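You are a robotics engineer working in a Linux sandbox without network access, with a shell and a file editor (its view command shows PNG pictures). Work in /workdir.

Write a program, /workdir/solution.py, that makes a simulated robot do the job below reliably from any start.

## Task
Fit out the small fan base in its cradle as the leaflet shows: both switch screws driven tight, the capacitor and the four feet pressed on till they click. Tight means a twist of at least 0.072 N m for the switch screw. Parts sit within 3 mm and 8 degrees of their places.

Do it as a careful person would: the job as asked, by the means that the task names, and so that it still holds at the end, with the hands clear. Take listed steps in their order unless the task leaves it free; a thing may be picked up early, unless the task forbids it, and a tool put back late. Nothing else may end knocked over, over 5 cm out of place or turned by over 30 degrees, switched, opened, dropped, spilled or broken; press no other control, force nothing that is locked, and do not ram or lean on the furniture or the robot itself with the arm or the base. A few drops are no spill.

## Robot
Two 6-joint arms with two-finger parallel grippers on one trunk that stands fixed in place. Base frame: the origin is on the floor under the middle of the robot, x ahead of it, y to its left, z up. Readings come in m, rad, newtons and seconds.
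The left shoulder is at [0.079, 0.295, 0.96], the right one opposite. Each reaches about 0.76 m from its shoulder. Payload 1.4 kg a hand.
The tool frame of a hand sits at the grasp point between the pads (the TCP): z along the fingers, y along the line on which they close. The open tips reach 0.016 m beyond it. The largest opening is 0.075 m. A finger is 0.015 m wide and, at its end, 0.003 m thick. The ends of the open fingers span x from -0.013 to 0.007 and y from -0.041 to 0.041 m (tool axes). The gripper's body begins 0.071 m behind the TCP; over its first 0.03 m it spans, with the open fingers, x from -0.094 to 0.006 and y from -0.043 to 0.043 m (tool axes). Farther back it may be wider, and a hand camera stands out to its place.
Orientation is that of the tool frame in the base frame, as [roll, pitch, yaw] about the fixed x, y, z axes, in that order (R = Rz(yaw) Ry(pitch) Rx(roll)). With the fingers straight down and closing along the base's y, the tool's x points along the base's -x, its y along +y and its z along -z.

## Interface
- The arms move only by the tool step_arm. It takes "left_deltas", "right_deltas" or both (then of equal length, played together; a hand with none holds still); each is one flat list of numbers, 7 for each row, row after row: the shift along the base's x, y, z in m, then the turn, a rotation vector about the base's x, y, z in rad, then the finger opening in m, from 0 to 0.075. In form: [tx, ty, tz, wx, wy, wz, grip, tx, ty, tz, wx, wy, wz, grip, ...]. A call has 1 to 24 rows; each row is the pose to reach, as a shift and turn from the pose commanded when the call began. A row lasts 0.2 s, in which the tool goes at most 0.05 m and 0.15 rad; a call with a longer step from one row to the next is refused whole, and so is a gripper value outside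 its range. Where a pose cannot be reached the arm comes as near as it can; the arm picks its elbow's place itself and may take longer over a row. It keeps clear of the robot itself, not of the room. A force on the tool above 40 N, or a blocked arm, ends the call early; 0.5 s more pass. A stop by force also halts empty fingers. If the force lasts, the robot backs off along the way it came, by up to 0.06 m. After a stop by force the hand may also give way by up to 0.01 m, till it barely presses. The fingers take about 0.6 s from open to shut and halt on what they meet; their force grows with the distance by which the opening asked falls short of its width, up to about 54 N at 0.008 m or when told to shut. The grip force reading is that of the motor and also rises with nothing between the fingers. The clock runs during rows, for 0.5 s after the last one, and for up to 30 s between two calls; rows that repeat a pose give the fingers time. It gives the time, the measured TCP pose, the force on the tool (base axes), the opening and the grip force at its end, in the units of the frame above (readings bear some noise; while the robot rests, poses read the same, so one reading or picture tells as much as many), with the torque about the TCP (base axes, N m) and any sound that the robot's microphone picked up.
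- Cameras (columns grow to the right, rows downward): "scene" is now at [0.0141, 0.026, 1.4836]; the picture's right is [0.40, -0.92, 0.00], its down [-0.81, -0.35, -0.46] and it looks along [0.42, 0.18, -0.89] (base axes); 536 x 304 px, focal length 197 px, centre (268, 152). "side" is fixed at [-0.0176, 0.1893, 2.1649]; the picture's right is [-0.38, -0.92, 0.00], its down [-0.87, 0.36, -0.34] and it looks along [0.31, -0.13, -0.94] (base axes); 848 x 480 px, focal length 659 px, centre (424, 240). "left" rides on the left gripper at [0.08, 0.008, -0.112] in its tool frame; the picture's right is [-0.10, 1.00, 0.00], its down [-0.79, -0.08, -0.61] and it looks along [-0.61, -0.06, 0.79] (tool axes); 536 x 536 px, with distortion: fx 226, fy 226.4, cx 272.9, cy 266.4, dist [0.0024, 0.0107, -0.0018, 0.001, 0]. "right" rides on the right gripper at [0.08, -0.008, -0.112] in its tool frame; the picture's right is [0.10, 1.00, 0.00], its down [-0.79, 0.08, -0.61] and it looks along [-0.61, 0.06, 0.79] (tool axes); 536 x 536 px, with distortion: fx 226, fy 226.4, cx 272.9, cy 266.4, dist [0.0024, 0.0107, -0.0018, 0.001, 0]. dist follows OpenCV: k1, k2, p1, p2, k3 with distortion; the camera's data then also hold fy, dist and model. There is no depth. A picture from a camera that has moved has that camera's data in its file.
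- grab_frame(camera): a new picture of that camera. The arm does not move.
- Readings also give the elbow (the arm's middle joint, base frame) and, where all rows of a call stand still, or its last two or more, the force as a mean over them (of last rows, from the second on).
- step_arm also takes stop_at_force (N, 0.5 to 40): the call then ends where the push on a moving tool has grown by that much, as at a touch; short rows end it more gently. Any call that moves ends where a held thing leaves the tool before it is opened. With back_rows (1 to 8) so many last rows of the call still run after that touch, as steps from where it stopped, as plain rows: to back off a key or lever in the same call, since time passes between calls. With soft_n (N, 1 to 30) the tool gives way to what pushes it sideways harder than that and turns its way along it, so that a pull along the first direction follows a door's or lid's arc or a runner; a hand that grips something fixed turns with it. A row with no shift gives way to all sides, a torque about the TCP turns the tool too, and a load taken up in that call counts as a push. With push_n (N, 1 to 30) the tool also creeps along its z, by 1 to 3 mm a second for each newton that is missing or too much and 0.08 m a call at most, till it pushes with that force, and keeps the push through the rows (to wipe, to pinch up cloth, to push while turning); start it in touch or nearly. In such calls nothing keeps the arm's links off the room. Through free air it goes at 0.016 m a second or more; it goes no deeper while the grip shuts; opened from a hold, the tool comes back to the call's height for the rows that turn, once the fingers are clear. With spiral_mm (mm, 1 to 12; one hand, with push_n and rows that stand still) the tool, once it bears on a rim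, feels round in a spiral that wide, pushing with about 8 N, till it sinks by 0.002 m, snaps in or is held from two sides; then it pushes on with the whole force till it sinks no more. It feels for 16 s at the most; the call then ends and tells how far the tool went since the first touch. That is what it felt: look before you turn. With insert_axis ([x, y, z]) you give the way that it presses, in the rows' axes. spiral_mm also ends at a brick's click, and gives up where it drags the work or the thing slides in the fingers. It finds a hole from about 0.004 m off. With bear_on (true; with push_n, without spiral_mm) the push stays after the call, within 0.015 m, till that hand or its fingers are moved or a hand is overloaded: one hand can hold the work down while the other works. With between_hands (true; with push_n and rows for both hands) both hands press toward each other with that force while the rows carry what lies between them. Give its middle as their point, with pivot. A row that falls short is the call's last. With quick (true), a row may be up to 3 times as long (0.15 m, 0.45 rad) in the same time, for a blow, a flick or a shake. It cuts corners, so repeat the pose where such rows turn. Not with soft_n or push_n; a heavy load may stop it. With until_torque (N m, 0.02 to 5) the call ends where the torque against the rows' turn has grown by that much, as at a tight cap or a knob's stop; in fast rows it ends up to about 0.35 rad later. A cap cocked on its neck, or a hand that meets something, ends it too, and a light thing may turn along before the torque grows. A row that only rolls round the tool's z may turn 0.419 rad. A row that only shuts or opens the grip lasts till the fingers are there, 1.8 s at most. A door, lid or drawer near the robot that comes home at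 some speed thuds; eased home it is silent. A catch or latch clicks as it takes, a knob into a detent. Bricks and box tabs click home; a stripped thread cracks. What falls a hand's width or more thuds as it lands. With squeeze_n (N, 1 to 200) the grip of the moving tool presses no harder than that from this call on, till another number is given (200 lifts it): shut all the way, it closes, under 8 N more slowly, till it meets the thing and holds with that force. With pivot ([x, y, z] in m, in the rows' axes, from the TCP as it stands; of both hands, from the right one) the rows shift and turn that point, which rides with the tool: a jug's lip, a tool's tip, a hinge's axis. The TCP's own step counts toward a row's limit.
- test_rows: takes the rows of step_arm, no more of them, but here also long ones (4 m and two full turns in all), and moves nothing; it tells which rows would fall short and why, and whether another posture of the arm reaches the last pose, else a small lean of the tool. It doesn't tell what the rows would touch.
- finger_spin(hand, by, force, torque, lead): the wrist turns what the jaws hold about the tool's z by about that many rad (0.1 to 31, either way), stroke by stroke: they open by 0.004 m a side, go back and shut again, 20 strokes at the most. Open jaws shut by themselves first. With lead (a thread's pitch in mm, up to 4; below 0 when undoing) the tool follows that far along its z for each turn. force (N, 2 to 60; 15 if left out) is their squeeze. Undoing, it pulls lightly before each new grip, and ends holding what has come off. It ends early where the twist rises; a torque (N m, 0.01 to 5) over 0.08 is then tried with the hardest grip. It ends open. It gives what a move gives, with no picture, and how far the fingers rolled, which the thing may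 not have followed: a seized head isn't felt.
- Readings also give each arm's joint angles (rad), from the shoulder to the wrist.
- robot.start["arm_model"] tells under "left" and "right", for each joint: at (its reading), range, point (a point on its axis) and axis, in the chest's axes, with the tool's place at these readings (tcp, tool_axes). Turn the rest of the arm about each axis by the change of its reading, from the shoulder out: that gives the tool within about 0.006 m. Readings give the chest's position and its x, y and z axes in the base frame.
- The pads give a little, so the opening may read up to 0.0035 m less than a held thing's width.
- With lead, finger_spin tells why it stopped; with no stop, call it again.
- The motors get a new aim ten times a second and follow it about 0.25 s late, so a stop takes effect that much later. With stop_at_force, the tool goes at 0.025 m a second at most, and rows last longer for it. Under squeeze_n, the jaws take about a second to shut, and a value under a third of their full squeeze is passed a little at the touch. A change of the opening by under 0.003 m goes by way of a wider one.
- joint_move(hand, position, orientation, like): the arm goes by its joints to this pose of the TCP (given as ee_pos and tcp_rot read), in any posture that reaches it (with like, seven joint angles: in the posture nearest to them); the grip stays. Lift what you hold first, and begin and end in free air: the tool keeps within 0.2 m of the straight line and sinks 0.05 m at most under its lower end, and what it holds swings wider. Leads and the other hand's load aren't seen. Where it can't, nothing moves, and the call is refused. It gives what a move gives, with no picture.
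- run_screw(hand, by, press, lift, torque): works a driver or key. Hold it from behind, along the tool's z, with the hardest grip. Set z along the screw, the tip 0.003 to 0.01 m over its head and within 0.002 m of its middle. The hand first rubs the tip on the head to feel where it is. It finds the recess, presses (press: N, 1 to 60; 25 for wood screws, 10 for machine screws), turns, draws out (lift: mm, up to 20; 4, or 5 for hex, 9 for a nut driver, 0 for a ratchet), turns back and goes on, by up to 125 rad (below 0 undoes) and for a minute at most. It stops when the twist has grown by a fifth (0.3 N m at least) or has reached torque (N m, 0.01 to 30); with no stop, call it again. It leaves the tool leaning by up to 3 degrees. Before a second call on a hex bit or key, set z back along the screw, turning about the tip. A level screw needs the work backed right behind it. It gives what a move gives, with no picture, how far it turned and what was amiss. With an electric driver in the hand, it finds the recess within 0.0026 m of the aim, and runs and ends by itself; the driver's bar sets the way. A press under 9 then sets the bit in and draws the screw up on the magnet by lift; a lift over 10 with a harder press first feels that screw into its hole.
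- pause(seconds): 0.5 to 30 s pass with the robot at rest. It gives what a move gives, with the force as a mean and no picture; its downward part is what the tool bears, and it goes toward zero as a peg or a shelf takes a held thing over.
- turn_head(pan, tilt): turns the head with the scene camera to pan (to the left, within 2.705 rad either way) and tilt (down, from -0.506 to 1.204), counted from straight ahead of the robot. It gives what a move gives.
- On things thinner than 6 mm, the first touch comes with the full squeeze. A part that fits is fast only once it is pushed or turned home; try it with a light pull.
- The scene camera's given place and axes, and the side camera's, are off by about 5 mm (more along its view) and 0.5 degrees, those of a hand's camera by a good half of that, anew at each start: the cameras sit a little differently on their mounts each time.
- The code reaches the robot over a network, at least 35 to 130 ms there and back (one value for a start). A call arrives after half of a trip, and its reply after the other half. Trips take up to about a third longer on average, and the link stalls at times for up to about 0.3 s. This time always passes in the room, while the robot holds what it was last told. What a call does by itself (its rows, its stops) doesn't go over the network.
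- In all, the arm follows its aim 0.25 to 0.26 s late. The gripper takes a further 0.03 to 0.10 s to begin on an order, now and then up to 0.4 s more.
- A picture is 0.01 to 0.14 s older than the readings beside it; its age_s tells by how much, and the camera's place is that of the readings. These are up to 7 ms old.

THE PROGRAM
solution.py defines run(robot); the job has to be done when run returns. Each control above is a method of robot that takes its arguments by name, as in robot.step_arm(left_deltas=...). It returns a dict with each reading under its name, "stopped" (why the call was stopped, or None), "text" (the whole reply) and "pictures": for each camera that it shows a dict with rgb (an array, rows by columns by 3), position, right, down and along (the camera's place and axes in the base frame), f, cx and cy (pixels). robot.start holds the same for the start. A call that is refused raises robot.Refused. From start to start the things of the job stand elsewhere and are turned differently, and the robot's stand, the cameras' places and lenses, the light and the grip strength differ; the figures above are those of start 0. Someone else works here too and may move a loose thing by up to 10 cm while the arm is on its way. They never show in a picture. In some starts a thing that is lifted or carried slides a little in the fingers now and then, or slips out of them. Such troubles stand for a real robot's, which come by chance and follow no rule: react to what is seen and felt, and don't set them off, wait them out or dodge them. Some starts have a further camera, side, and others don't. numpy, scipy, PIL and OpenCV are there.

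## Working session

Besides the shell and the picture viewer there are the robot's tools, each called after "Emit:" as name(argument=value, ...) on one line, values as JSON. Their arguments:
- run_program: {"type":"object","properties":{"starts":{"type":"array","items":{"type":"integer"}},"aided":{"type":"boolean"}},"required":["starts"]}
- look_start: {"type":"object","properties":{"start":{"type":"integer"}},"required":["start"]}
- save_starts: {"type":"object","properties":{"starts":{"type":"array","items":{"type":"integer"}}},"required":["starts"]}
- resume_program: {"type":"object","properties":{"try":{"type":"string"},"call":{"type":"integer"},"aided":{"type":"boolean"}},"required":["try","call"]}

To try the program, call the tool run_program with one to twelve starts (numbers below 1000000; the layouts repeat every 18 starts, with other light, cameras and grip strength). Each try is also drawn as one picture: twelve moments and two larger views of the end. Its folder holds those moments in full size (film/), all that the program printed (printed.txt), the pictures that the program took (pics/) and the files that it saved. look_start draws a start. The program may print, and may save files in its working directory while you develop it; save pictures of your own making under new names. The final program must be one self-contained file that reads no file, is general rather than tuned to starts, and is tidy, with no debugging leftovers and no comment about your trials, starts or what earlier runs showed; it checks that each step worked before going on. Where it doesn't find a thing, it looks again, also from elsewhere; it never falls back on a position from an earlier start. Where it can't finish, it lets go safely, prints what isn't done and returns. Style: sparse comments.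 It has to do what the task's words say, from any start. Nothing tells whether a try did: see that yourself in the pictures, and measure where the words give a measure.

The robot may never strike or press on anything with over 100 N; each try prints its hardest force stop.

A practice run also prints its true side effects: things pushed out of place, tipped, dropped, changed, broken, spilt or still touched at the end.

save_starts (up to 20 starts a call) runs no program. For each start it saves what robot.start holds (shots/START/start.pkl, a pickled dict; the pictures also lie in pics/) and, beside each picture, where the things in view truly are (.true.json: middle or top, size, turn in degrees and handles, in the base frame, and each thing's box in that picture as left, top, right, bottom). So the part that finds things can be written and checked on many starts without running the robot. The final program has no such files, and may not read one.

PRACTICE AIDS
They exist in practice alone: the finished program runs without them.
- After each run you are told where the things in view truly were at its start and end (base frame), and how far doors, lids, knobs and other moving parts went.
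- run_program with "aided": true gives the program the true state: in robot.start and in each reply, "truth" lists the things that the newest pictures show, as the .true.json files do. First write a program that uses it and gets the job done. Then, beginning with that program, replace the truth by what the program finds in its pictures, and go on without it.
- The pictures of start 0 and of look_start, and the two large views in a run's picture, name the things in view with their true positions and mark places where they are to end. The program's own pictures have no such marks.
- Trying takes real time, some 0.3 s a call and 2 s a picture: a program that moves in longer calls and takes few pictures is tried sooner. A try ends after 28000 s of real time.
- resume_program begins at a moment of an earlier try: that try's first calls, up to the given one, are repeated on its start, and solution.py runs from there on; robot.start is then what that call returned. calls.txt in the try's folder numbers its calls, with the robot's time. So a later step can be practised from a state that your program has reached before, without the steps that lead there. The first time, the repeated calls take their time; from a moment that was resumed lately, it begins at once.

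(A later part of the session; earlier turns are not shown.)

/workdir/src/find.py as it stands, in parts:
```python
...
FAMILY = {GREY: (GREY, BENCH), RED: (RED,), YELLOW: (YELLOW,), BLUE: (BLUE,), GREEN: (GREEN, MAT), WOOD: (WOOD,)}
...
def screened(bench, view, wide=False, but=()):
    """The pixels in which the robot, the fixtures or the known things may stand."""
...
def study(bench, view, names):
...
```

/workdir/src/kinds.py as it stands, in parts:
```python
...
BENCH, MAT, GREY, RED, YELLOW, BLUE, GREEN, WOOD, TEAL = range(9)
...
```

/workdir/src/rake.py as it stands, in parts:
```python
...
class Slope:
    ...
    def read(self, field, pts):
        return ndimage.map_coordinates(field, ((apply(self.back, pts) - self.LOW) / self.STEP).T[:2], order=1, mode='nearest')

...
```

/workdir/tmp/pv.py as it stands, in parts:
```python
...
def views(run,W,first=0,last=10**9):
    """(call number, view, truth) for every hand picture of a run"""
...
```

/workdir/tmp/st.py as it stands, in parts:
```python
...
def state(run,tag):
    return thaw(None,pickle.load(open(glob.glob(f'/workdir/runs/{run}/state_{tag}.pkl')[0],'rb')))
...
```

```bash
cd /workdir && sed -n 95,182p src/screw.py; cat tmp/dry.py; cat tmp/ed.py; cat tmp/pv.py; cat tmp/sc.py
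```

```text
        if slide is None or abs(slide) > 0.001: say('  slide', slide)
        self.view = view
        return view

    def swing(self, point):
        """Turn the driver about its handle, as it does in the pads, so that its tip lies on the upright line through the point."""
        d = apply(inv(self.arm.tool() @ self.driver.held), np.r_[point[:2], self.tip()[2]]) / 0.11
        self.driver.held = self.driver.held @ pose(None, EZ * 0.11) @ pose(rot((d[1], -d[0], 0))) @ pose(None, -EZ * 0.11)

    def sight(self, view, stand, wide):
        """Find how the driver leans in its stand."""
        driver, top = self.driver, stand.top(self.bench)
        unhide(view, driver.T)
        hinge = pose(None, EZ * (top[2] - driver.T[2, 3]))
        prior = pose(driver.T[:3, :3], top) @ inv(hinge)
        A = adjoint(inv(hinge))
        stiff = A.T @ np.diag(1 / np.square([stand.play, stand.play, 0.001] + [0.1 if wide else 0.015] * 2 + [1e-3])) @ A
        leans = [(0, 0)] + ([d * r for r, n in ((0.06, 3), (0.12, 2), (0.18, 1)) for d in COMPASS[::n]] if wide else list(COMPASS[::4] * 0.03))
        fit = best_fit(view, DRIVER, [prior @ hinge @ pose(rot((*d, 0))) @ inv(hinge) for d in leans], stiff, prior, (6, 4, 3, 2, 1.5, 1.5))
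        say('  sight', 'share %.2f n %d' % (fit.share, fit.count), 'lean', fit.T[:2, 2] * 1e3, 'tip z %.1f' % (fit.T[2, 3] * 1e3), tru('screwdriver'), pic=(view, DRIVER, fit.T))
        if fit.share < 0.5 and not wide:
            return self.sight(view, stand, True)
        if fit.share > 0.35:
            driver.T = fit.T
        return fit.share > 0.35

    def find(self):
        """Look for the driver and its block anew."""
        bench, driver, block = self.bench, self.driver, self.block.block
        near, driver.T, block.T, last = self.near, None, None, block.T
        found = {s.name: s for s in search(bench, {'driver': 1, 'tool block': 1}, [], near) if s.merit > 0.15}
        block.T = found['tool block'].T if 'tool block' in found else last
        if 'driver' not in found:
            raise Missing('the driver is not to be found')
        driver.T, driver.rest = found['driver'].T, found['driver'].rest
        self.stand = None if driver.rest else min([self.block] + self.posts, key=lambda s: math.dist(s.top(bench), driver.at))

    def pick_up(self):
        """Take the driver from where it has fallen, so that it can be stood up again."""
        bench, driver, moves = self.bench, self.driver, []
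        for arm, G, own in self.grips():
            cost, tools = grip_costs(bench, arm, driver, driver.T, 0.009, (G[None], np.array([0.0234])))
            if np.isfinite(cost[0]) and any(len(stand.yaws(bench, arm, G, driver)) for stand in self.posts):
                moves.append(Move(cost[0] + own, arm, G, 0.0234, tools[0]))
        if not moves:
            raise Trouble('the driver is out of reach')
        move = min(moves, key=lambda move: move.cost)
        bench.park(move.arm.partner)
        if not take(bench, move, driver):
            raise Mishap('the driver is not gripped')
        self.arm = move.arm

    def take(self, arm, G, yaw):
        bench, driver, stand = self.bench, self.driver, self.stand
        bench.park(arm.partner)

        def at(back):
            """The closing pads set it upright between them; along them the hand goes by how it leans."""
            top, turn = stand.top(bench), flat(0, 0, 0, yaw)
            lean = pose(rot(EY * math.asin(driver.T[:3, 2] @ turn[:3, 0])))
            return pose(None, top) @ turn @ lean @ pose(None, EZ * (driver.T[2, 3] - top[2])) @ G @ pose(None, -EZ * back)

        def watched(back):
            self.sight(stand.look(bench, arm), stand, False)
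            return at(back)

        arm.grip = OPEN
        for spin in (None, 1.0, -1.0):
            show = stand.top(bench) + np.outer(np.arange(0.01, 0.1, 0.01), EZ)
            if bench.face(arm, show[4], 0.22, spin=spin, slant=0.8) and self.sight(stand.look(bench, arm), stand, True):
                break
        else:
            raise Mishap('the driver is not in its stand')
        bench.go(arm, arm.solve(at(0.05))[0])
        arm.follow([arm.solve(watched(0.025))[0], arm.solve(at(0))[0]], pace=0.4)
        off = arm.settle(lambda: watched(0), leeway(flat(0, 0, 0, yaw)[:3, :3], (2, 1.3, 2), (20, 25, 50)), tries=6)
        arm.fingers(0)
        say('take driver', arm.name, 'off %.1f gap %.1f' % (off, arm.gap * 1e3), tru('screwdriver'))
        if not 0.017 < arm.gap < 0.026:
            arm.fingers(OPEN)
            back_off(bench, arm, driver, 0.06)
            raise Mishap('the driver is not gripped')
        stand.look(bench, arm)
        slip = untwist(inv(at(0)) @ arm.tool())
        driver.held = inv(G @ twist(slip * (1, 0, 1, 0, 1, 0))) @ flat(0, 0, 0, yaw_of(driver.T) - yaw)
        depth, start = stand.top(bench)[2] - driver.T[2, 3], arm.tool()
        driver.T, driver.width, arm.load, self.arm, self.stand = None, 0.0234, driver, arm, None
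        axis = (start @ driver.held)[:3, 2]
# dry run on a true bench with a perfect kinematic robot and blind cameras
exec(open('/workdir/tmp/st.py').read())
import time
class Dry:
    Refused=KeyError
    def __init__(s): s.n=0;s.t=0;s.truth=None;s.log=sys.stdout
def load(st):
    W=thaw(None,pickle.load(open(f'/workdir/tmp/tb{st}.pkl','rb')));W.learning=False
    for a in W.arms: a.fix=np.eye(4);a.clicks=0;a.play=np.zeros(6)
    for s in SEATS: s.done=False
    return W
SPY=Dry();cv2.imwrite=lambda *a:0
def note(a,q): a.q=np.array(q);a.sent=a.chain.fk(a.q);a.reply={'stopped':None,'text':'',a.name+'_ft_torque':[0,0,0]};SPY.n+=1
def follow(a,path,grip=None,**k): note(a,path[-1]);a.gap=a.gap if a.load else a.grip;return True
def settle(a,goal,w,offset=0,tries=0): note(a,a.solve(shifted(goal(),EZ*(np.ravel(offset*np.ones(6))[2]*0.002)))[0]);return 0
def dip(a,d,f=0,at=None): note(a,a.solve(shifted(a.tool(),-EZ*d*(not FEEL[0] or d>0.0035)))[0]);a.clicks+=f>15
FEEL=[0];_feel=Fitting.feel
def feel(s): FEEL[0]=1;_feel(s);FEEL[0]=0
Fitting.feel=feel
def shake(a,path,*k): note(a,path[-1])
def fingers(a,g): a.grip=g;a.gap=g if g else WIDTH[0]
WIDTH=[0.022];Arm.follow,Arm.settle,Arm.dip,Arm.shake,Arm.fingers=follow,settle,dip,shake,fingers
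PIC=pickle.load(open('/workdir/runs/017_start50/log.pkl','rb'))['start']['pictures']
class Cam:
    def grab_frame(s,camera): return {'pictures':{camera:dict(PIC[camera],rgb=np.full((536,536,3),128,np.uint8))}}
_take=take
def take(b,m,t): WIDTH[0]=m.width-0.0015;r=_take(b,m,t);WIDTH[0]=0.022;return r
_confirm=confirm
def confirm(b,v,t):
    T=t.T;r=_confirm(b,v,t);t.T=T;v.arm.fix=np.eye(4);return None if r is None else True
def recover(b,t,n,v=()): t.T=shifted(t.T,(n-t.at)*(1,1,0))
_gauge=gauge
def gauge(v): _gauge(v);return True
_sits=sits
BAD=[int(os.environ.get('BAD',0))]
def sits(v,t): _sits(v,t);BAD[0]-=1;return BAD[0]<0
_sight=Driving.sight
Driving.sight=lambda s,*a:(_sight(s,*a),True)[1]
if __name__=='x' and len(sys.argv)>2:
    W=load(int(sys.argv[1]));W.robot=Cam();checkpoint=lambda *a:0
    steps(W,eval(sys.argv[2]))
def sub(f,a,b,n=1):
    f='/workdir/src/'+f+'.py' if '/' not in f else f
    s=open(f).read();assert s.count(a)>=1,(f,a);open(f,'w').write(s.replace(a,b) if n==0 else s.replace(a,b,n))
def redef(f,start,end,new):
    """replace from the text start up to (not including) the text end"""
    f='/workdir/src/'+f+'.py';s=open(f).read();i=s.index(start);j=s.index(end,i+1) if end else len(s);open(f,'w').write(s[:i]+new+s[j:])
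exec(open('/workdir/tmp/st.py').read())
import json
def views(run,W,first=0,last=10**9):
    """(call number, view, truth) for every hand picture of a run"""
    L=log(run);files=sorted(glob.glob(f'/workdir/runs/{run}/pics/*.png'),key=lambda f:int(f.split('/')[-1].split('_')[0]))
    G=[(i,c) for i,c in enumerate(L['calls']) if c[0]=='grab_frame'];files=files[len(files)-len(G):]
    n0=len(open(glob.glob(f'/workdir/runs/{run}/calls.txt')[0]).read().strip().split('\n'))-len(L['calls'])
    class Cam:
        def grab_frame(s,camera): return {'pictures':{camera:s.d}}
    W.robot=Cam()
    for f,(i,c) in zip(files,G):
        cam=c[1]['camera']
        if cam not in HANDS or not first<=n0+i+1<=last: continue
        r=next((L['calls'][k][2] for k in range(i,-1,-1) if cam+'_joint angles' in L['calls'][k][2]),L['start'])
        W.robot.d=dict(c[2]['pictures'][cam],rgb=cv2.imread(f)[...,::-1].copy())
        for a in W.arms: a.note(r);a.play=np.zeros(6);a.fix=np.eye(4)
        yield n0+i+1,W.look(W.arms[HANDS.index(cam)]),c[2].get('truth')
class Quiet:
    n=0;t=0;truth=None;log=sys.stdout
SPY=Quiet()
exec(open('/workdir/tmp/pv.py').read())
rows=[]
for run in ('032_start114','032_start115','032_start121','032_start123','032_start109'):
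    W=state(run,'survey');n1=pickle.load(open(f'runs/{run}/state_survey.pkl','rb'))['n']
    S=[t for t in W.things if t.name=='screw'];V=[v for n,v,tr in views(run,W,0,n1)]
    for s in S[:1] if run[-3:]!='114' else S:
        at=s.at;T=s.T;s.T=None
        for v in V: W.dress(v);v.hiders+=[(BASE,W.base,0),(CRADLE,W.base,0)]
        vs=sorted([v for v in V if v.inside(v.project(at))[0] and apply(inv(v.T),at)[2]>0.05 and not v.hidden(at[None])[0]],key=lambda v:math.dist(v.T[:3,3],at))[:3]
        row=[];txt=[]
        for v in vs:
            g=Glint(v,at,0.004);c=g.corner.astype(int);im=np.zeros((g.size,g.size,3),np.uint8);p=v.rgb[max(c[1],0):c[1]+g.size,max(c[0],0):c[0]+g.size];im[:p.shape[0],:p.shape[1]]=p
            ts=[g.template(flat(at[0],at[1],TABLE)@KINDS['screw'].rests[r])[0] for r in (0,2)]
            txt.append([round(float(g.match(flat(at[0],at[1],TABLE)@KINDS['screw'].rests[r],(0.004,0.004,0.0003)).score)) for r in (0,2)])
            f=lambda a:cv2.resize(np.repeat((np.clip(a,0,1)*255).astype(np.uint8)[...,None],3,2),(110,110),interpolation=cv2.INTER_CUBIC)
            row+=[cv2.resize(im[...,::-1],(110,110),interpolation=cv2.INTER_CUBIC)[::-1,::-1],f(g.field+0.45)[::-1,::-1]]+[f(np.pad(t,(g.size-len(t))//2))[::-1,::-1] for t in ts]
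        while len(row)<12: row.append(row[0]*0)
        rows.append(np.hstack(row));print(run,s.rest,txt);s.T=T
cv2.imwrite('tmp/v.png',np.vstack(rows))
```

```bash
cd /workdir && grep -n -i "stroke\|raked\|EXC\|search\|PATCH" runs/032_start123/log.txt | cut -c1-220 | head -60; echo; grep -n -i "stroke\|raked\|EXC\|search\|PATCH" runs/032_start124/log.txt | cut -c1-220 | head -50; cat tmp/st.py
```

```text
1:42 74s search [('capacitor', 0, 8.7), ('screw', 0, 8.3), ('blue key', 0, 7.3), ('red key', 0, 6.6), ('weight', 0, 6.4), ('screw', 0, 4.3), ('driver', 0, 1.7)] missing []
2:45 85s search [('screw', 0, 8.3), ('blue key', 0, 7.3), ('weight', 0, 6.4), ('driver', 0, 1.7)] missing []
3:49 97s search [('blue key', 0, 7.3), ('weight', 0, 6.4), ('driver', 0, 2.3)] missing []
7:54 112s PATCH screw [-221. -185.    8.] 35.0 0 had [(array([-219.8, -186.1,    8. ]), 2), (array([ -69.5, -332.3,    8. ]), 0)]
9:54 112s stroke weight left cost -3.8 [-74.8  50.    0.    0.    0.    0.6 -44.5] ['weight']
18:95 160s stroke weight left cost -4.0 [-74.8  50.    0.    0.    0.    0.5 -44.5] ['weight']
24:119 189s search [] missing ['weight']
25:122 197s search [] missing ['weight']
26:124 199s search [] missing ['weight']
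27:128 212s search [] missing ['weight']
28:130 213s search [] missing ['weight']
29:132 215s search [] missing ['weight']
30:134 220s search [] missing ['weight']
31:137 231s search [] missing ['weight']
32:140 239s search [] missing ['weight']
33:142 244s search [] missing ['weight']
34:144 246s search [] missing ['weight']
35:148 259s search [] missing ['weight']
36:152 270s search [] missing ['weight']
37:154 272s search [] missing ['weight']
38:158 283s search [] missing ['weight']
39:161 293s search [] missing ['weight']
40:161 293s EXC the weight is not to be found
44:162 295s EXC a weight is not to be found
47:162 295s EXC a switch is not to be found
52:167 316s search [('screw', 0, 5.7)] missing []

1:45 84s search [('plate', 0, 8.7), ('white key', 0, 8.6), ('blue key', 0, 4.8), ('red key', 0, 3.7), ('driver', 0, 2.5)] missing []
2:47 92s search [('plate', 0, 8.7), ('red key', 0, 3.7), ('driver', 0, 2.5)] missing []
3:50 100s search [('plate', 0, 8.7), ('driver', 0, 2.5)] missing []
4:52 104s search [('plate', 0, 8.7)] missing []
9:56 118s stroke screw right cost -4.9 [-89.7  50.  165.    0.    0.3   0.2 -55.2] ['screw']
13:69 143s stroke screw right cost -4.9 [-89.7  50.  165.    0.    0.3   0.2 -55.2] ['screw']
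19:94 177s search [] missing ['screw']
20:96 184s search [] missing ['screw']
21:101 198s search [] missing ['screw']
22:103 200s search [] missing ['screw']
23:107 212s search [] missing ['screw']
24:109 215s search [] missing ['screw']
25:113 226s search [] missing ['screw']
26:116 235s search [] missing ['screw']
27:119 243s search [] missing ['screw']
28:122 250s search [('screw', 1, 0.3)] missing []
29:126 263s search [] missing ['screw']
30:128 265s search [] missing ['screw']
31:131 274s search [] missing ['screw']
32:134 284s search [] missing ['screw']
33:136 287s search [] missing ['screw']
34:139 295s search [] missing ['screw']
35:142 304s search [] missing ['screw']
36:142 304s EXC the screw is not to be found
40:144 311s EXC a switch is not to be found
43:144 311s EXC a screw is not to be found
48:147 319s search [] missing ['screw']
49:151 330s search [('screw', 1, 1.4)] missing []
50:153 334s search [] missing ['screw']
51:155 336s search [('screw', 1, 1.2)] missing []
172:689 822s search [] missing ['screw']
173:691 825s search [] missing ['screw']
174:695 836s search [] missing ['screw']
175:697 838s search [] missing ['screw']
176:701 852s search [] missing ['screw']
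177:703 855s search [] missing ['screw']
178:706 864s search [] missing ['screw']
179:709 872s search [] missing ['screw']
180:712 879s search [] missing ['screw']
181:715 886s search [] missing ['screw']
182:720 900s search [] missing ['screw']
183:725 914s search [] missing ['screw']
184:730 928s search [] missing ['screw']
185:733 936s search [] missing ['screw']
186:736 946s search [] missing ['screw']
187:739 957s search [] missing ['screw']
188:739 957s EXC the screw is not to be found
import sys,glob,os
__name__='x'
for f in 'kin shape see parts hand kinds arm world find plan handle rake screw job devlog'.split():
    if os.path.exists(f'/workdir/src/{f}.py'): exec(open(f'/workdir/src/{f}.py').read())
def state(run,tag):
    return thaw(None,pickle.load(open(glob.glob(f'/workdir/runs/{run}/state_{tag}.pkl')[0],'rb')))
def log(run): return pickle.load(open(glob.glob(f'/workdir/runs/{run}/log.pkl')[0],'rb'))
```

```bash
cd /workdir && cat src/see.py
```

```text
# ---------------------------------------------------------------- pictures

class View:
    """A picture, its camera's pose T and the shapes that may hide things in it."""

    def __init__(self, pic):
        self.rgb = pic['rgb']
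        self.f = np.array([pic['f'], pic.get('fy', pic['f'])], float)
        self.c = np.array([pic['cx'], pic['cy']], float)
        self.dist = np.array(pic.get('dist', np.zeros(5)), float)
        U, _, V = np.linalg.svd(np.array([pic['right'], pic['down'], pic['along']], float).T)
        self.told = pose(U @ V, pic['position'])
        self.T = self.told.copy()
        self.hiders = []

    def img(self):
        img = cv2.GaussianBlur(self.rgb.astype(np.float32), (0, 0), 0.6)
        return img * np.float32(170 / max(np.percentile(img[::2, ::2], 90), 20))

    def pixels(self, X):
        x, y = (X[:, :2] / np.maximum(X[:, 2:], 1e-3)).clip(-3, 3).T
        k1, k2, p1, p2, k3 = self.dist
        r = x * x + y * y
        g = 1 + r * (k1 + r * (k2 + r * k3))
        return np.c_[x * g + 2 * p1 * x * y + p2 * (r + 2 * x * x), y * g + p1 * (r + 2 * y * y) + 2 * p2 * x * y] * self.f + self.c

    def project(self, pts):
        return self.pixels(apply(inv(self.T), np.atleast_2d(pts)))

    def rays(self, uv):
        K = np.array([[self.f[0], 0, self.c[0]], [0, self.f[1], self.c[1]], [0, 0, 1]])
        n = cv2.undistortPoints(np.asarray(uv, float).reshape(-1, 1, 2), K, self.dist)[:, 0]
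        return np.c_[n, np.ones(len(n))] @ self.T[:3, :3].T

    def on_level(self, uv, z):
        d = self.rays(uv)
        return self.T[:3, 3] + d * ((z - self.T[2, 3]) / np.minimum(d[:, 2], -1e-3))[:, None]

    def inside(self, uv, rim=3):
        h, w = self.rgb.shape[:2]
        return (uv[:, 0] > rim) & (uv[:, 0] < w - 1 - rim) & (uv[:, 1] > rim) & (uv[:, 1] < h - 1 - rim)

    def hidden(self, pts, but=None):
        hid = np.zeros(len(pts), bool)
        for shape, T, grow in self.hiders:
            if T is not but:
                back = inv(T)
                hid |= shape.blocks(apply(back, pts), apply(back, self.T[:3, 3]), grow)
        return hid

    def colours(self, uv):
        uv = np.asarray(uv, np.float32)
        rows = uv.reshape(len(uv), -1, 2)
        out = cv2.remap(self.img, rows[..., 0], rows[..., 1], cv2.INTER_LINEAR, borderMode=cv2.BORDER_REPLICATE)
        return out.reshape(uv.shape[:-1] + (3,))

    def visible(self, shape, T):
        idx = shape.seen(apply(inv(T), self.T[:3, 3]))
        pts = apply(T, shape.P[idx])
        X = apply(inv(self.T), pts)
        ok = self.inside(self.pixels(X)) & (X[:, 2] > 0.01)
        ok[ok] = ~self.hidden(pts[ok])
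        return idx[ok]

    def contour(self, shape, T, idx):
        M = inv(self.T) @ T
        X = apply(M, shape.P[idx])
        uv = self.pixels(X)
        t = self.pixels(X + shape.tan[idx] @ M[:3, :3].T * 1e-4) - uv
        t /= np.linalg.norm(t, axis=1)[:, None] + 1e-12
        facing = np.sum(X * (shape.n1[idx] @ M[:3, :3].T), 1) < 0
        return X, uv, t[:, ::-1] * (-1, 1) * np.where(facing, 1, -1)[:, None]

    def edges(self, uv, n, reach, tone=None):
        """For each point the offset along its normal to the likeliest edge, and that edge's contrast."""
        s = np.arange(-math.ceil(reach * 2) - 2, math.ceil(reach * 2) + 3) * 0.5
        line = uv[:, None] + n[:, None] * s[:, None]
        t = (n[:, ::-1] * (1, -1))[:, None]
        c = (self.colours(line) + self.colours(line + t * 0.8) + self.colours(line - t * 0.8)) / 3
        fall = c[:, :-2] - c[:, 2:]
        g = np.linalg.norm(fall, axis=2)
        mid, s = g[:, 1:-1], s[2:-2]
        score = np.sqrt(mid) * ((mid >= g[:, :-2]) & (mid > g[:, 2:])) * np.exp(-0.7 * (s / reach) ** 2)
        if tone is not None:
            score *= fall[:, 1:-1] @ tone > 0
        k, i = score.argmax(1), np.arange(len(uv))
        a, b, c = g[i, k], g[i, k + 1], g[i, k + 2]
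        return s[k] + 0.25 * (a - c) / np.minimum(a - 2 * b + c, -1e-6), b * (score[i, k] > 0)


class Fit:
    def __init__(self, T, info, share, count, score=0.0):
        self.T, self.info, self.share, self.count, self.score = T, info, share, count, score


def fit_edges(shape, T, views, sigma, reaches=(5, 3, 2, 1.5, 1.5), prior=None):
    """Move a shape onto the pictures' edges. sigma: how far it may stray from the prior, in its own axes."""
    prior = T if prior is None else prior
    shapes = shape if isinstance(shape, list) else [shape] * len(views)
    stiff = np.diag(1 / np.square(sigma)) if np.ndim(sigma) == 1 else sigma
    info, share, count, seen = np.zeros((6, 6)), 0.0, 0, None
    for turn, reach in enumerate(reaches):
        if turn % 2 == 0:
            seen = [v.visible(s, T) for v, s in zip(views, shapes)]
        J, r, g = [], [], []
        for v, shape, idx in zip(views, shapes, seen):
            if len(idx):
                X, uv, n = v.contour(shape, T, idx)
                off, contrast = v.edges(uv, n, reach, shape.tone)
                m = n * v.f / X[:, 2:]
                m = np.c_[m, -np.sum(m * X[:, :2], 1) / X[:, 2]] @ v.T[:3, :3].T @ T[:3, :3]
                J.append(np.c_[m, np.cross(shape.P[idx], m)])
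                r.append(off)
                g.append(contrast)
        if not J:
            return Fit(T, info, 0.0, 0)
        J, r, g = np.vstack(J), np.concatenate(r), np.concatenate(g)
        trust = np.clip((g - 3) / 20, 0, 1)
        x, away = np.zeros(6), untwist(inv(prior) @ T)
        for scale in (0.6 * reach, 0.35 * reach, 0.25 * reach):
            w = trust / (1 + ((r - J @ x) / scale) ** 2) ** 2 / max(0.6, 0.3 * reach) ** 2
            info = J.T @ (J * w[:, None])
            x = np.linalg.solve(info + stiff, J.T @ (w * r) - stiff @ away)
        T = T @ twist(x)
        count = len(r)
        share = float(np.mean((abs(r - J @ x) < 0.8) & (g > 6)))
    away = untwist(inv(prior) @ T)
    return Fit(T, info, share, count, np.sum(trust * np.exp(-((r - J @ x) / 0.7) ** 2) - 0.3) / len(views) - away @ stiff @ away / 4)


def swing_to_match(shape, T, view, span, rolls=(0.0,)):
    """Turn the camera so that the shape's edges lie on the picture's; the search covers span pixels either way."""
    img = cv2.GaussianBlur(view.img, (0, 0), 1.0)
    gx, gy = cv2.Sobel(img, cv2.CV_32F, 1, 0, scale=0.125), cv2.Sobel(img, cv2.CV_32F, 0, 1, scale=0.125)
    maps = []
    for a in np.arange(8) * math.pi / 8:
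        along = np.linalg.norm(gx * math.cos(a) + gy * math.sin(a), axis=2)
        across = np.linalg.norm(gy * math.cos(a) - gx * math.sin(a), axis=2)
        maps.append(cv2.GaussianBlur(np.clip(along - across, 0, 12), (0, 0), 1.2))
    maps = np.pad(np.array(maps), ((0, 0), (1, 1), (1, 1)))
    idx = view.visible(shape, T)
    if len(idx) < 20:
        return view.T
    idx = idx[::max(1, len(idx) // 250)]
    X, uv, n = view.contour(shape, T, idx)
    kind = np.round(np.arctan2(n[:, 1], n[:, 0]) * 8 / math.pi).astype(int) % 8
    aim = unit(X.mean(0))
    a = unit(np.cross(aim, EY))
    steps = np.arange(-span, span + 1, 2.5) / view.f[0]
    best = (-1, None)
    for i, roll in ((i, roll) for i in steps for roll in rolls):
        R = Rotation.from_rotvec(i * a + roll * aim + np.outer(steps, np.cross(aim, a))).as_matrix()
        px = np.round(view.pixels((X @ R.transpose(0, 2, 1)).reshape(-1, 3))).astype(int).reshape(len(R), -1, 2) + 1
        score = maps[kind, px[..., 1].clip(0, maps.shape[1] - 1), px[..., 0].clip(0, maps.shape[2] - 1)].sum(1)
        if score.max() > best[0]:
            best = score.max(), R[score.argmax()]
    return view.T @ pose(best[1].T)
```

```bash
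cd /workdir && python tmp/pics.py 032_start123 119 122 124 128 130 132 && cp tmp/v.png tmp/v1.png && python tmp/pics.py 032_start124 94 96 101 103 107 122 && python - <<'E'
import cv2,numpy as np
a=cv2.imread('tmp/v1.png');b=cv2.imread('tmp/v.png');print(a.shape,b.shape)
E
cat tmp/pics.py
```

```text
(1072, 1608, 3) (1072, 1608, 3)
exec(open('/workdir/tmp/st.py').read())
run=sys.argv[1];want=[int(a) for a in sys.argv[2:]]
L=log(run);files=sorted(glob.glob(f'/workdir/runs/{run}/pics/*.png'),key=lambda f:int(f.split('/')[-1].split('_')[0]))
G=[i+1 for i,c in enumerate(L['calls']) if c[0]=='grab_frame'];files=files[len(files)-len(G):]
ims=[]
for w in want:
    k=min(range(len(G)),key=lambda k:abs(G[k]-w));im=cv2.imread(files[k])[::-1,::-1].copy();cv2.putText(im,str(G[k]),(5,20),0,0.7,(0,0,255),2);ims.append(im)
while len(ims)%3 and len(ims)>3: ims.append(ims[0]*0)
cv2.imwrite('tmp/v.png',np.vstack([np.hstack(ims[k:k+3]) for k in range(0,len(ims),3)]))
```

View /workdir/tmp/v1.png

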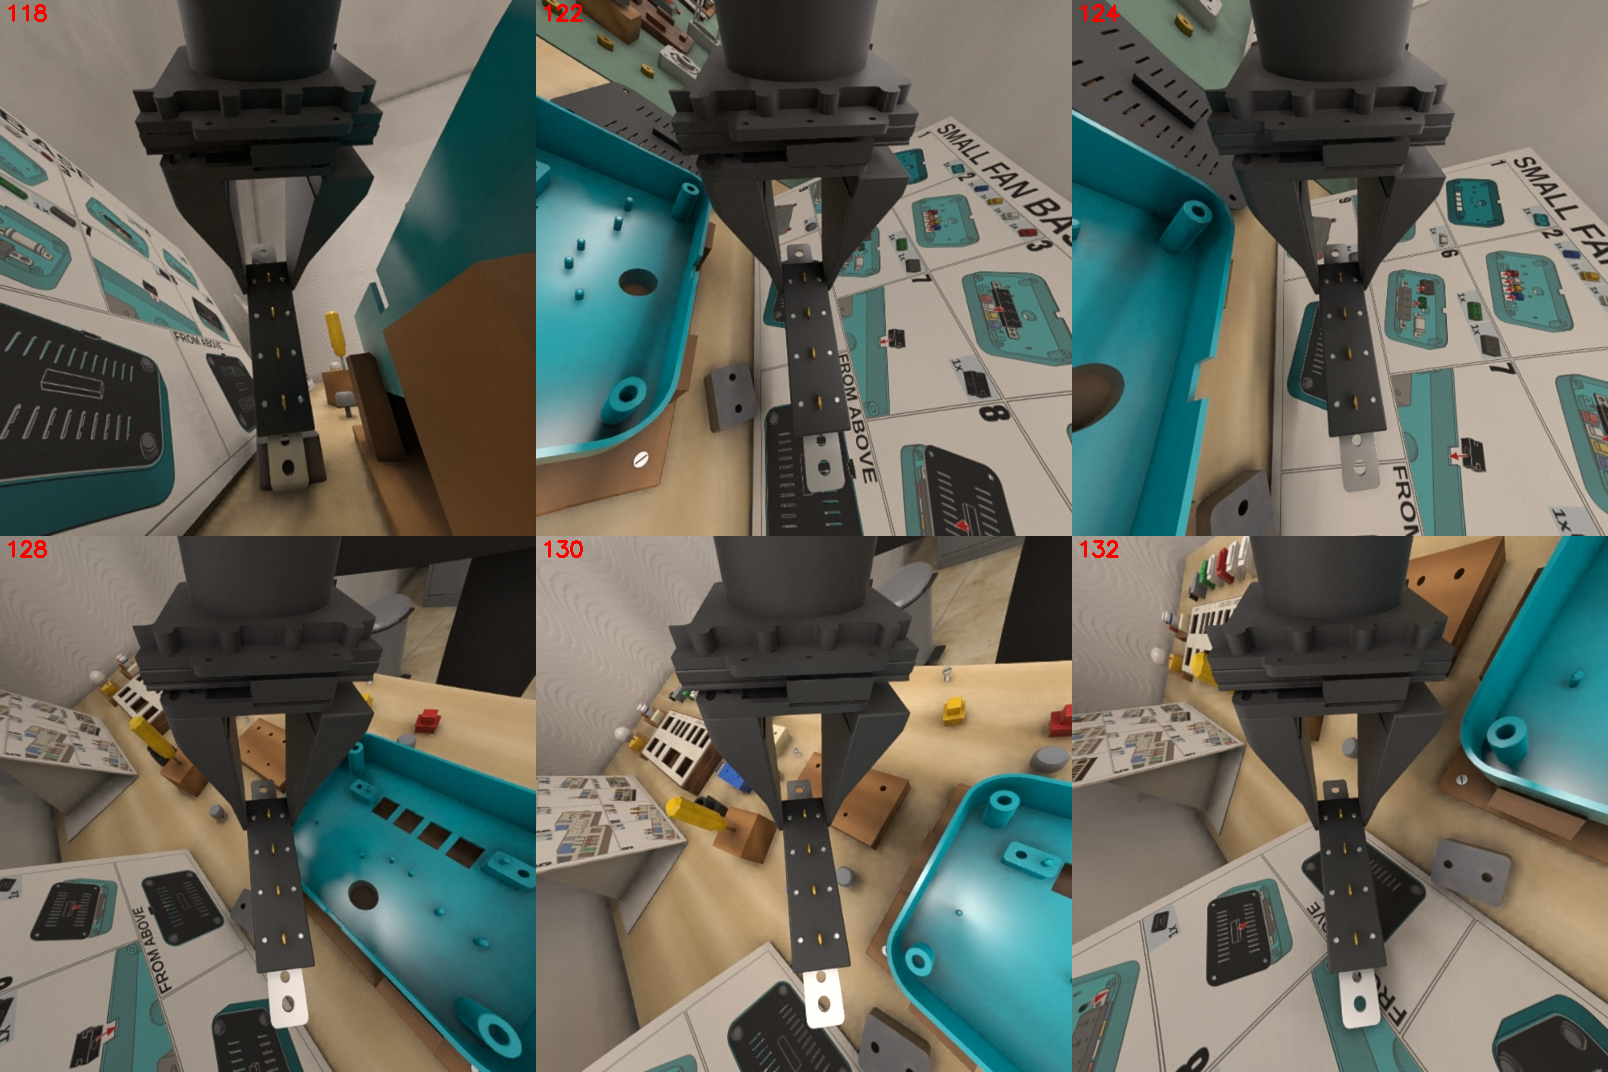

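View /workdir/tmp/v.png

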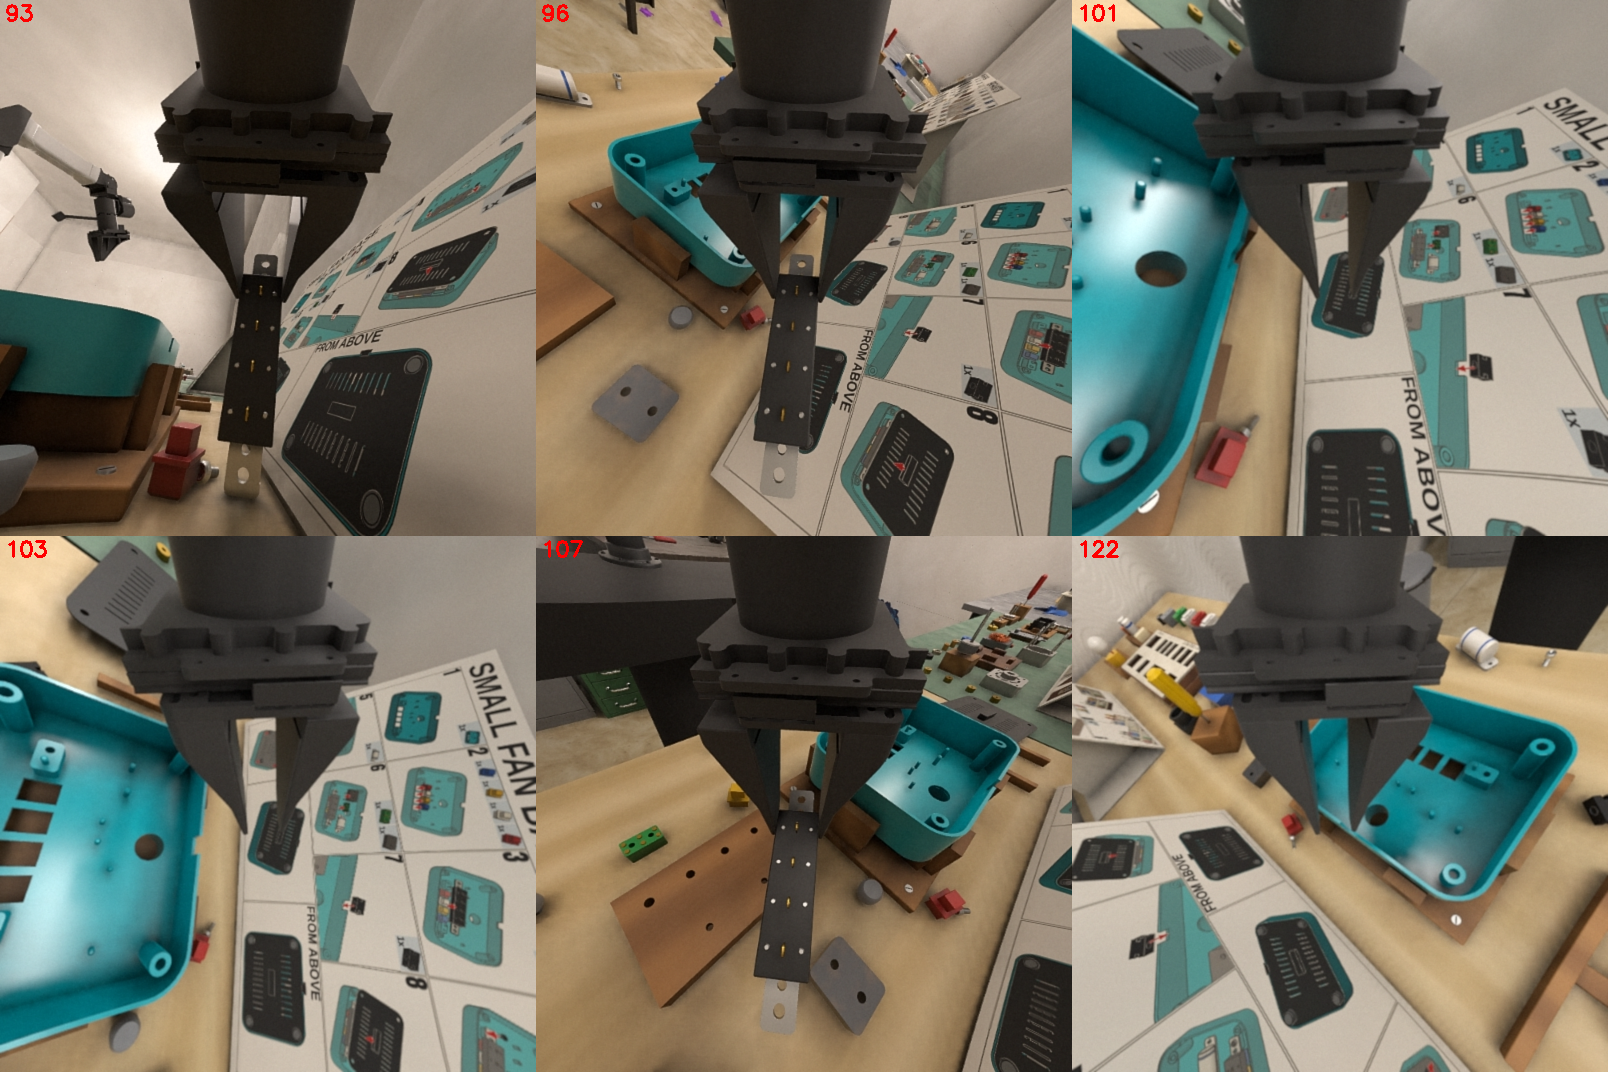

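```bash
cd /workdir && cat > tmp/m1.py <<'E'
exec(open('/workdir/tmp/pv.py').read())
run='032_start123'
W=state(run,'survey')
t=[t for t in W.things if t.name=='weight'][0];T0=t.T;t.T=None
sw=[t for t in W.things if t.name=='switch'][0];sw.T=None
rows=[]
for n,v,tr in views(run,W,120,136):
    h=screened(W,v)
    im=v.rgb[...,::-1].copy();im[h]=im[h]//2+np.uint8([100,0,0]);m=v.odd&np.isin(v.colour,FAMILY[GREY])&~h;im[m]=(0,0,255)
    rows.append(im[::-1,::-1]);print(n,v.share,[(s.rest,round(s.score,2),s.dbg) for s in study(W,v,['weight'])])
cv2.imwrite('tmp/v.png',np.vstack([np.hstack(rows[:3]),np.hstack(rows[3:6])]))
E
python tmp/m1.py
```

```text
122 0.9540229885057471 [(2, np.float64(-0.34), (0.04430379746835443, np.float64(0.055275796259946774), -0.6, np.int64(16))), (2, np.float64(-0.33), (0.05970149253731343, np.float64(0.055275796259946844), -0.6, np.int64(16))), (1, np.float64(-0.45), (0.05517241379310345, np.float64(0.07156195027199297), -0.6, np.int64(16)))]
124 0.9644970414201184 []
128 0.7945945945945946 []
130 0.9851851851851852 [(0, np.float64(-0.26), (0.07446808510638298, np.float64(0.04561509820427634), -0.6, np.int64(15))), (0, np.float64(-0.36), (0.10752688172043011, np.float64(0.06446434580635226), -0.6, np.int64(15)))]
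132 0.8026315789473685 []
134 0.975 []
```

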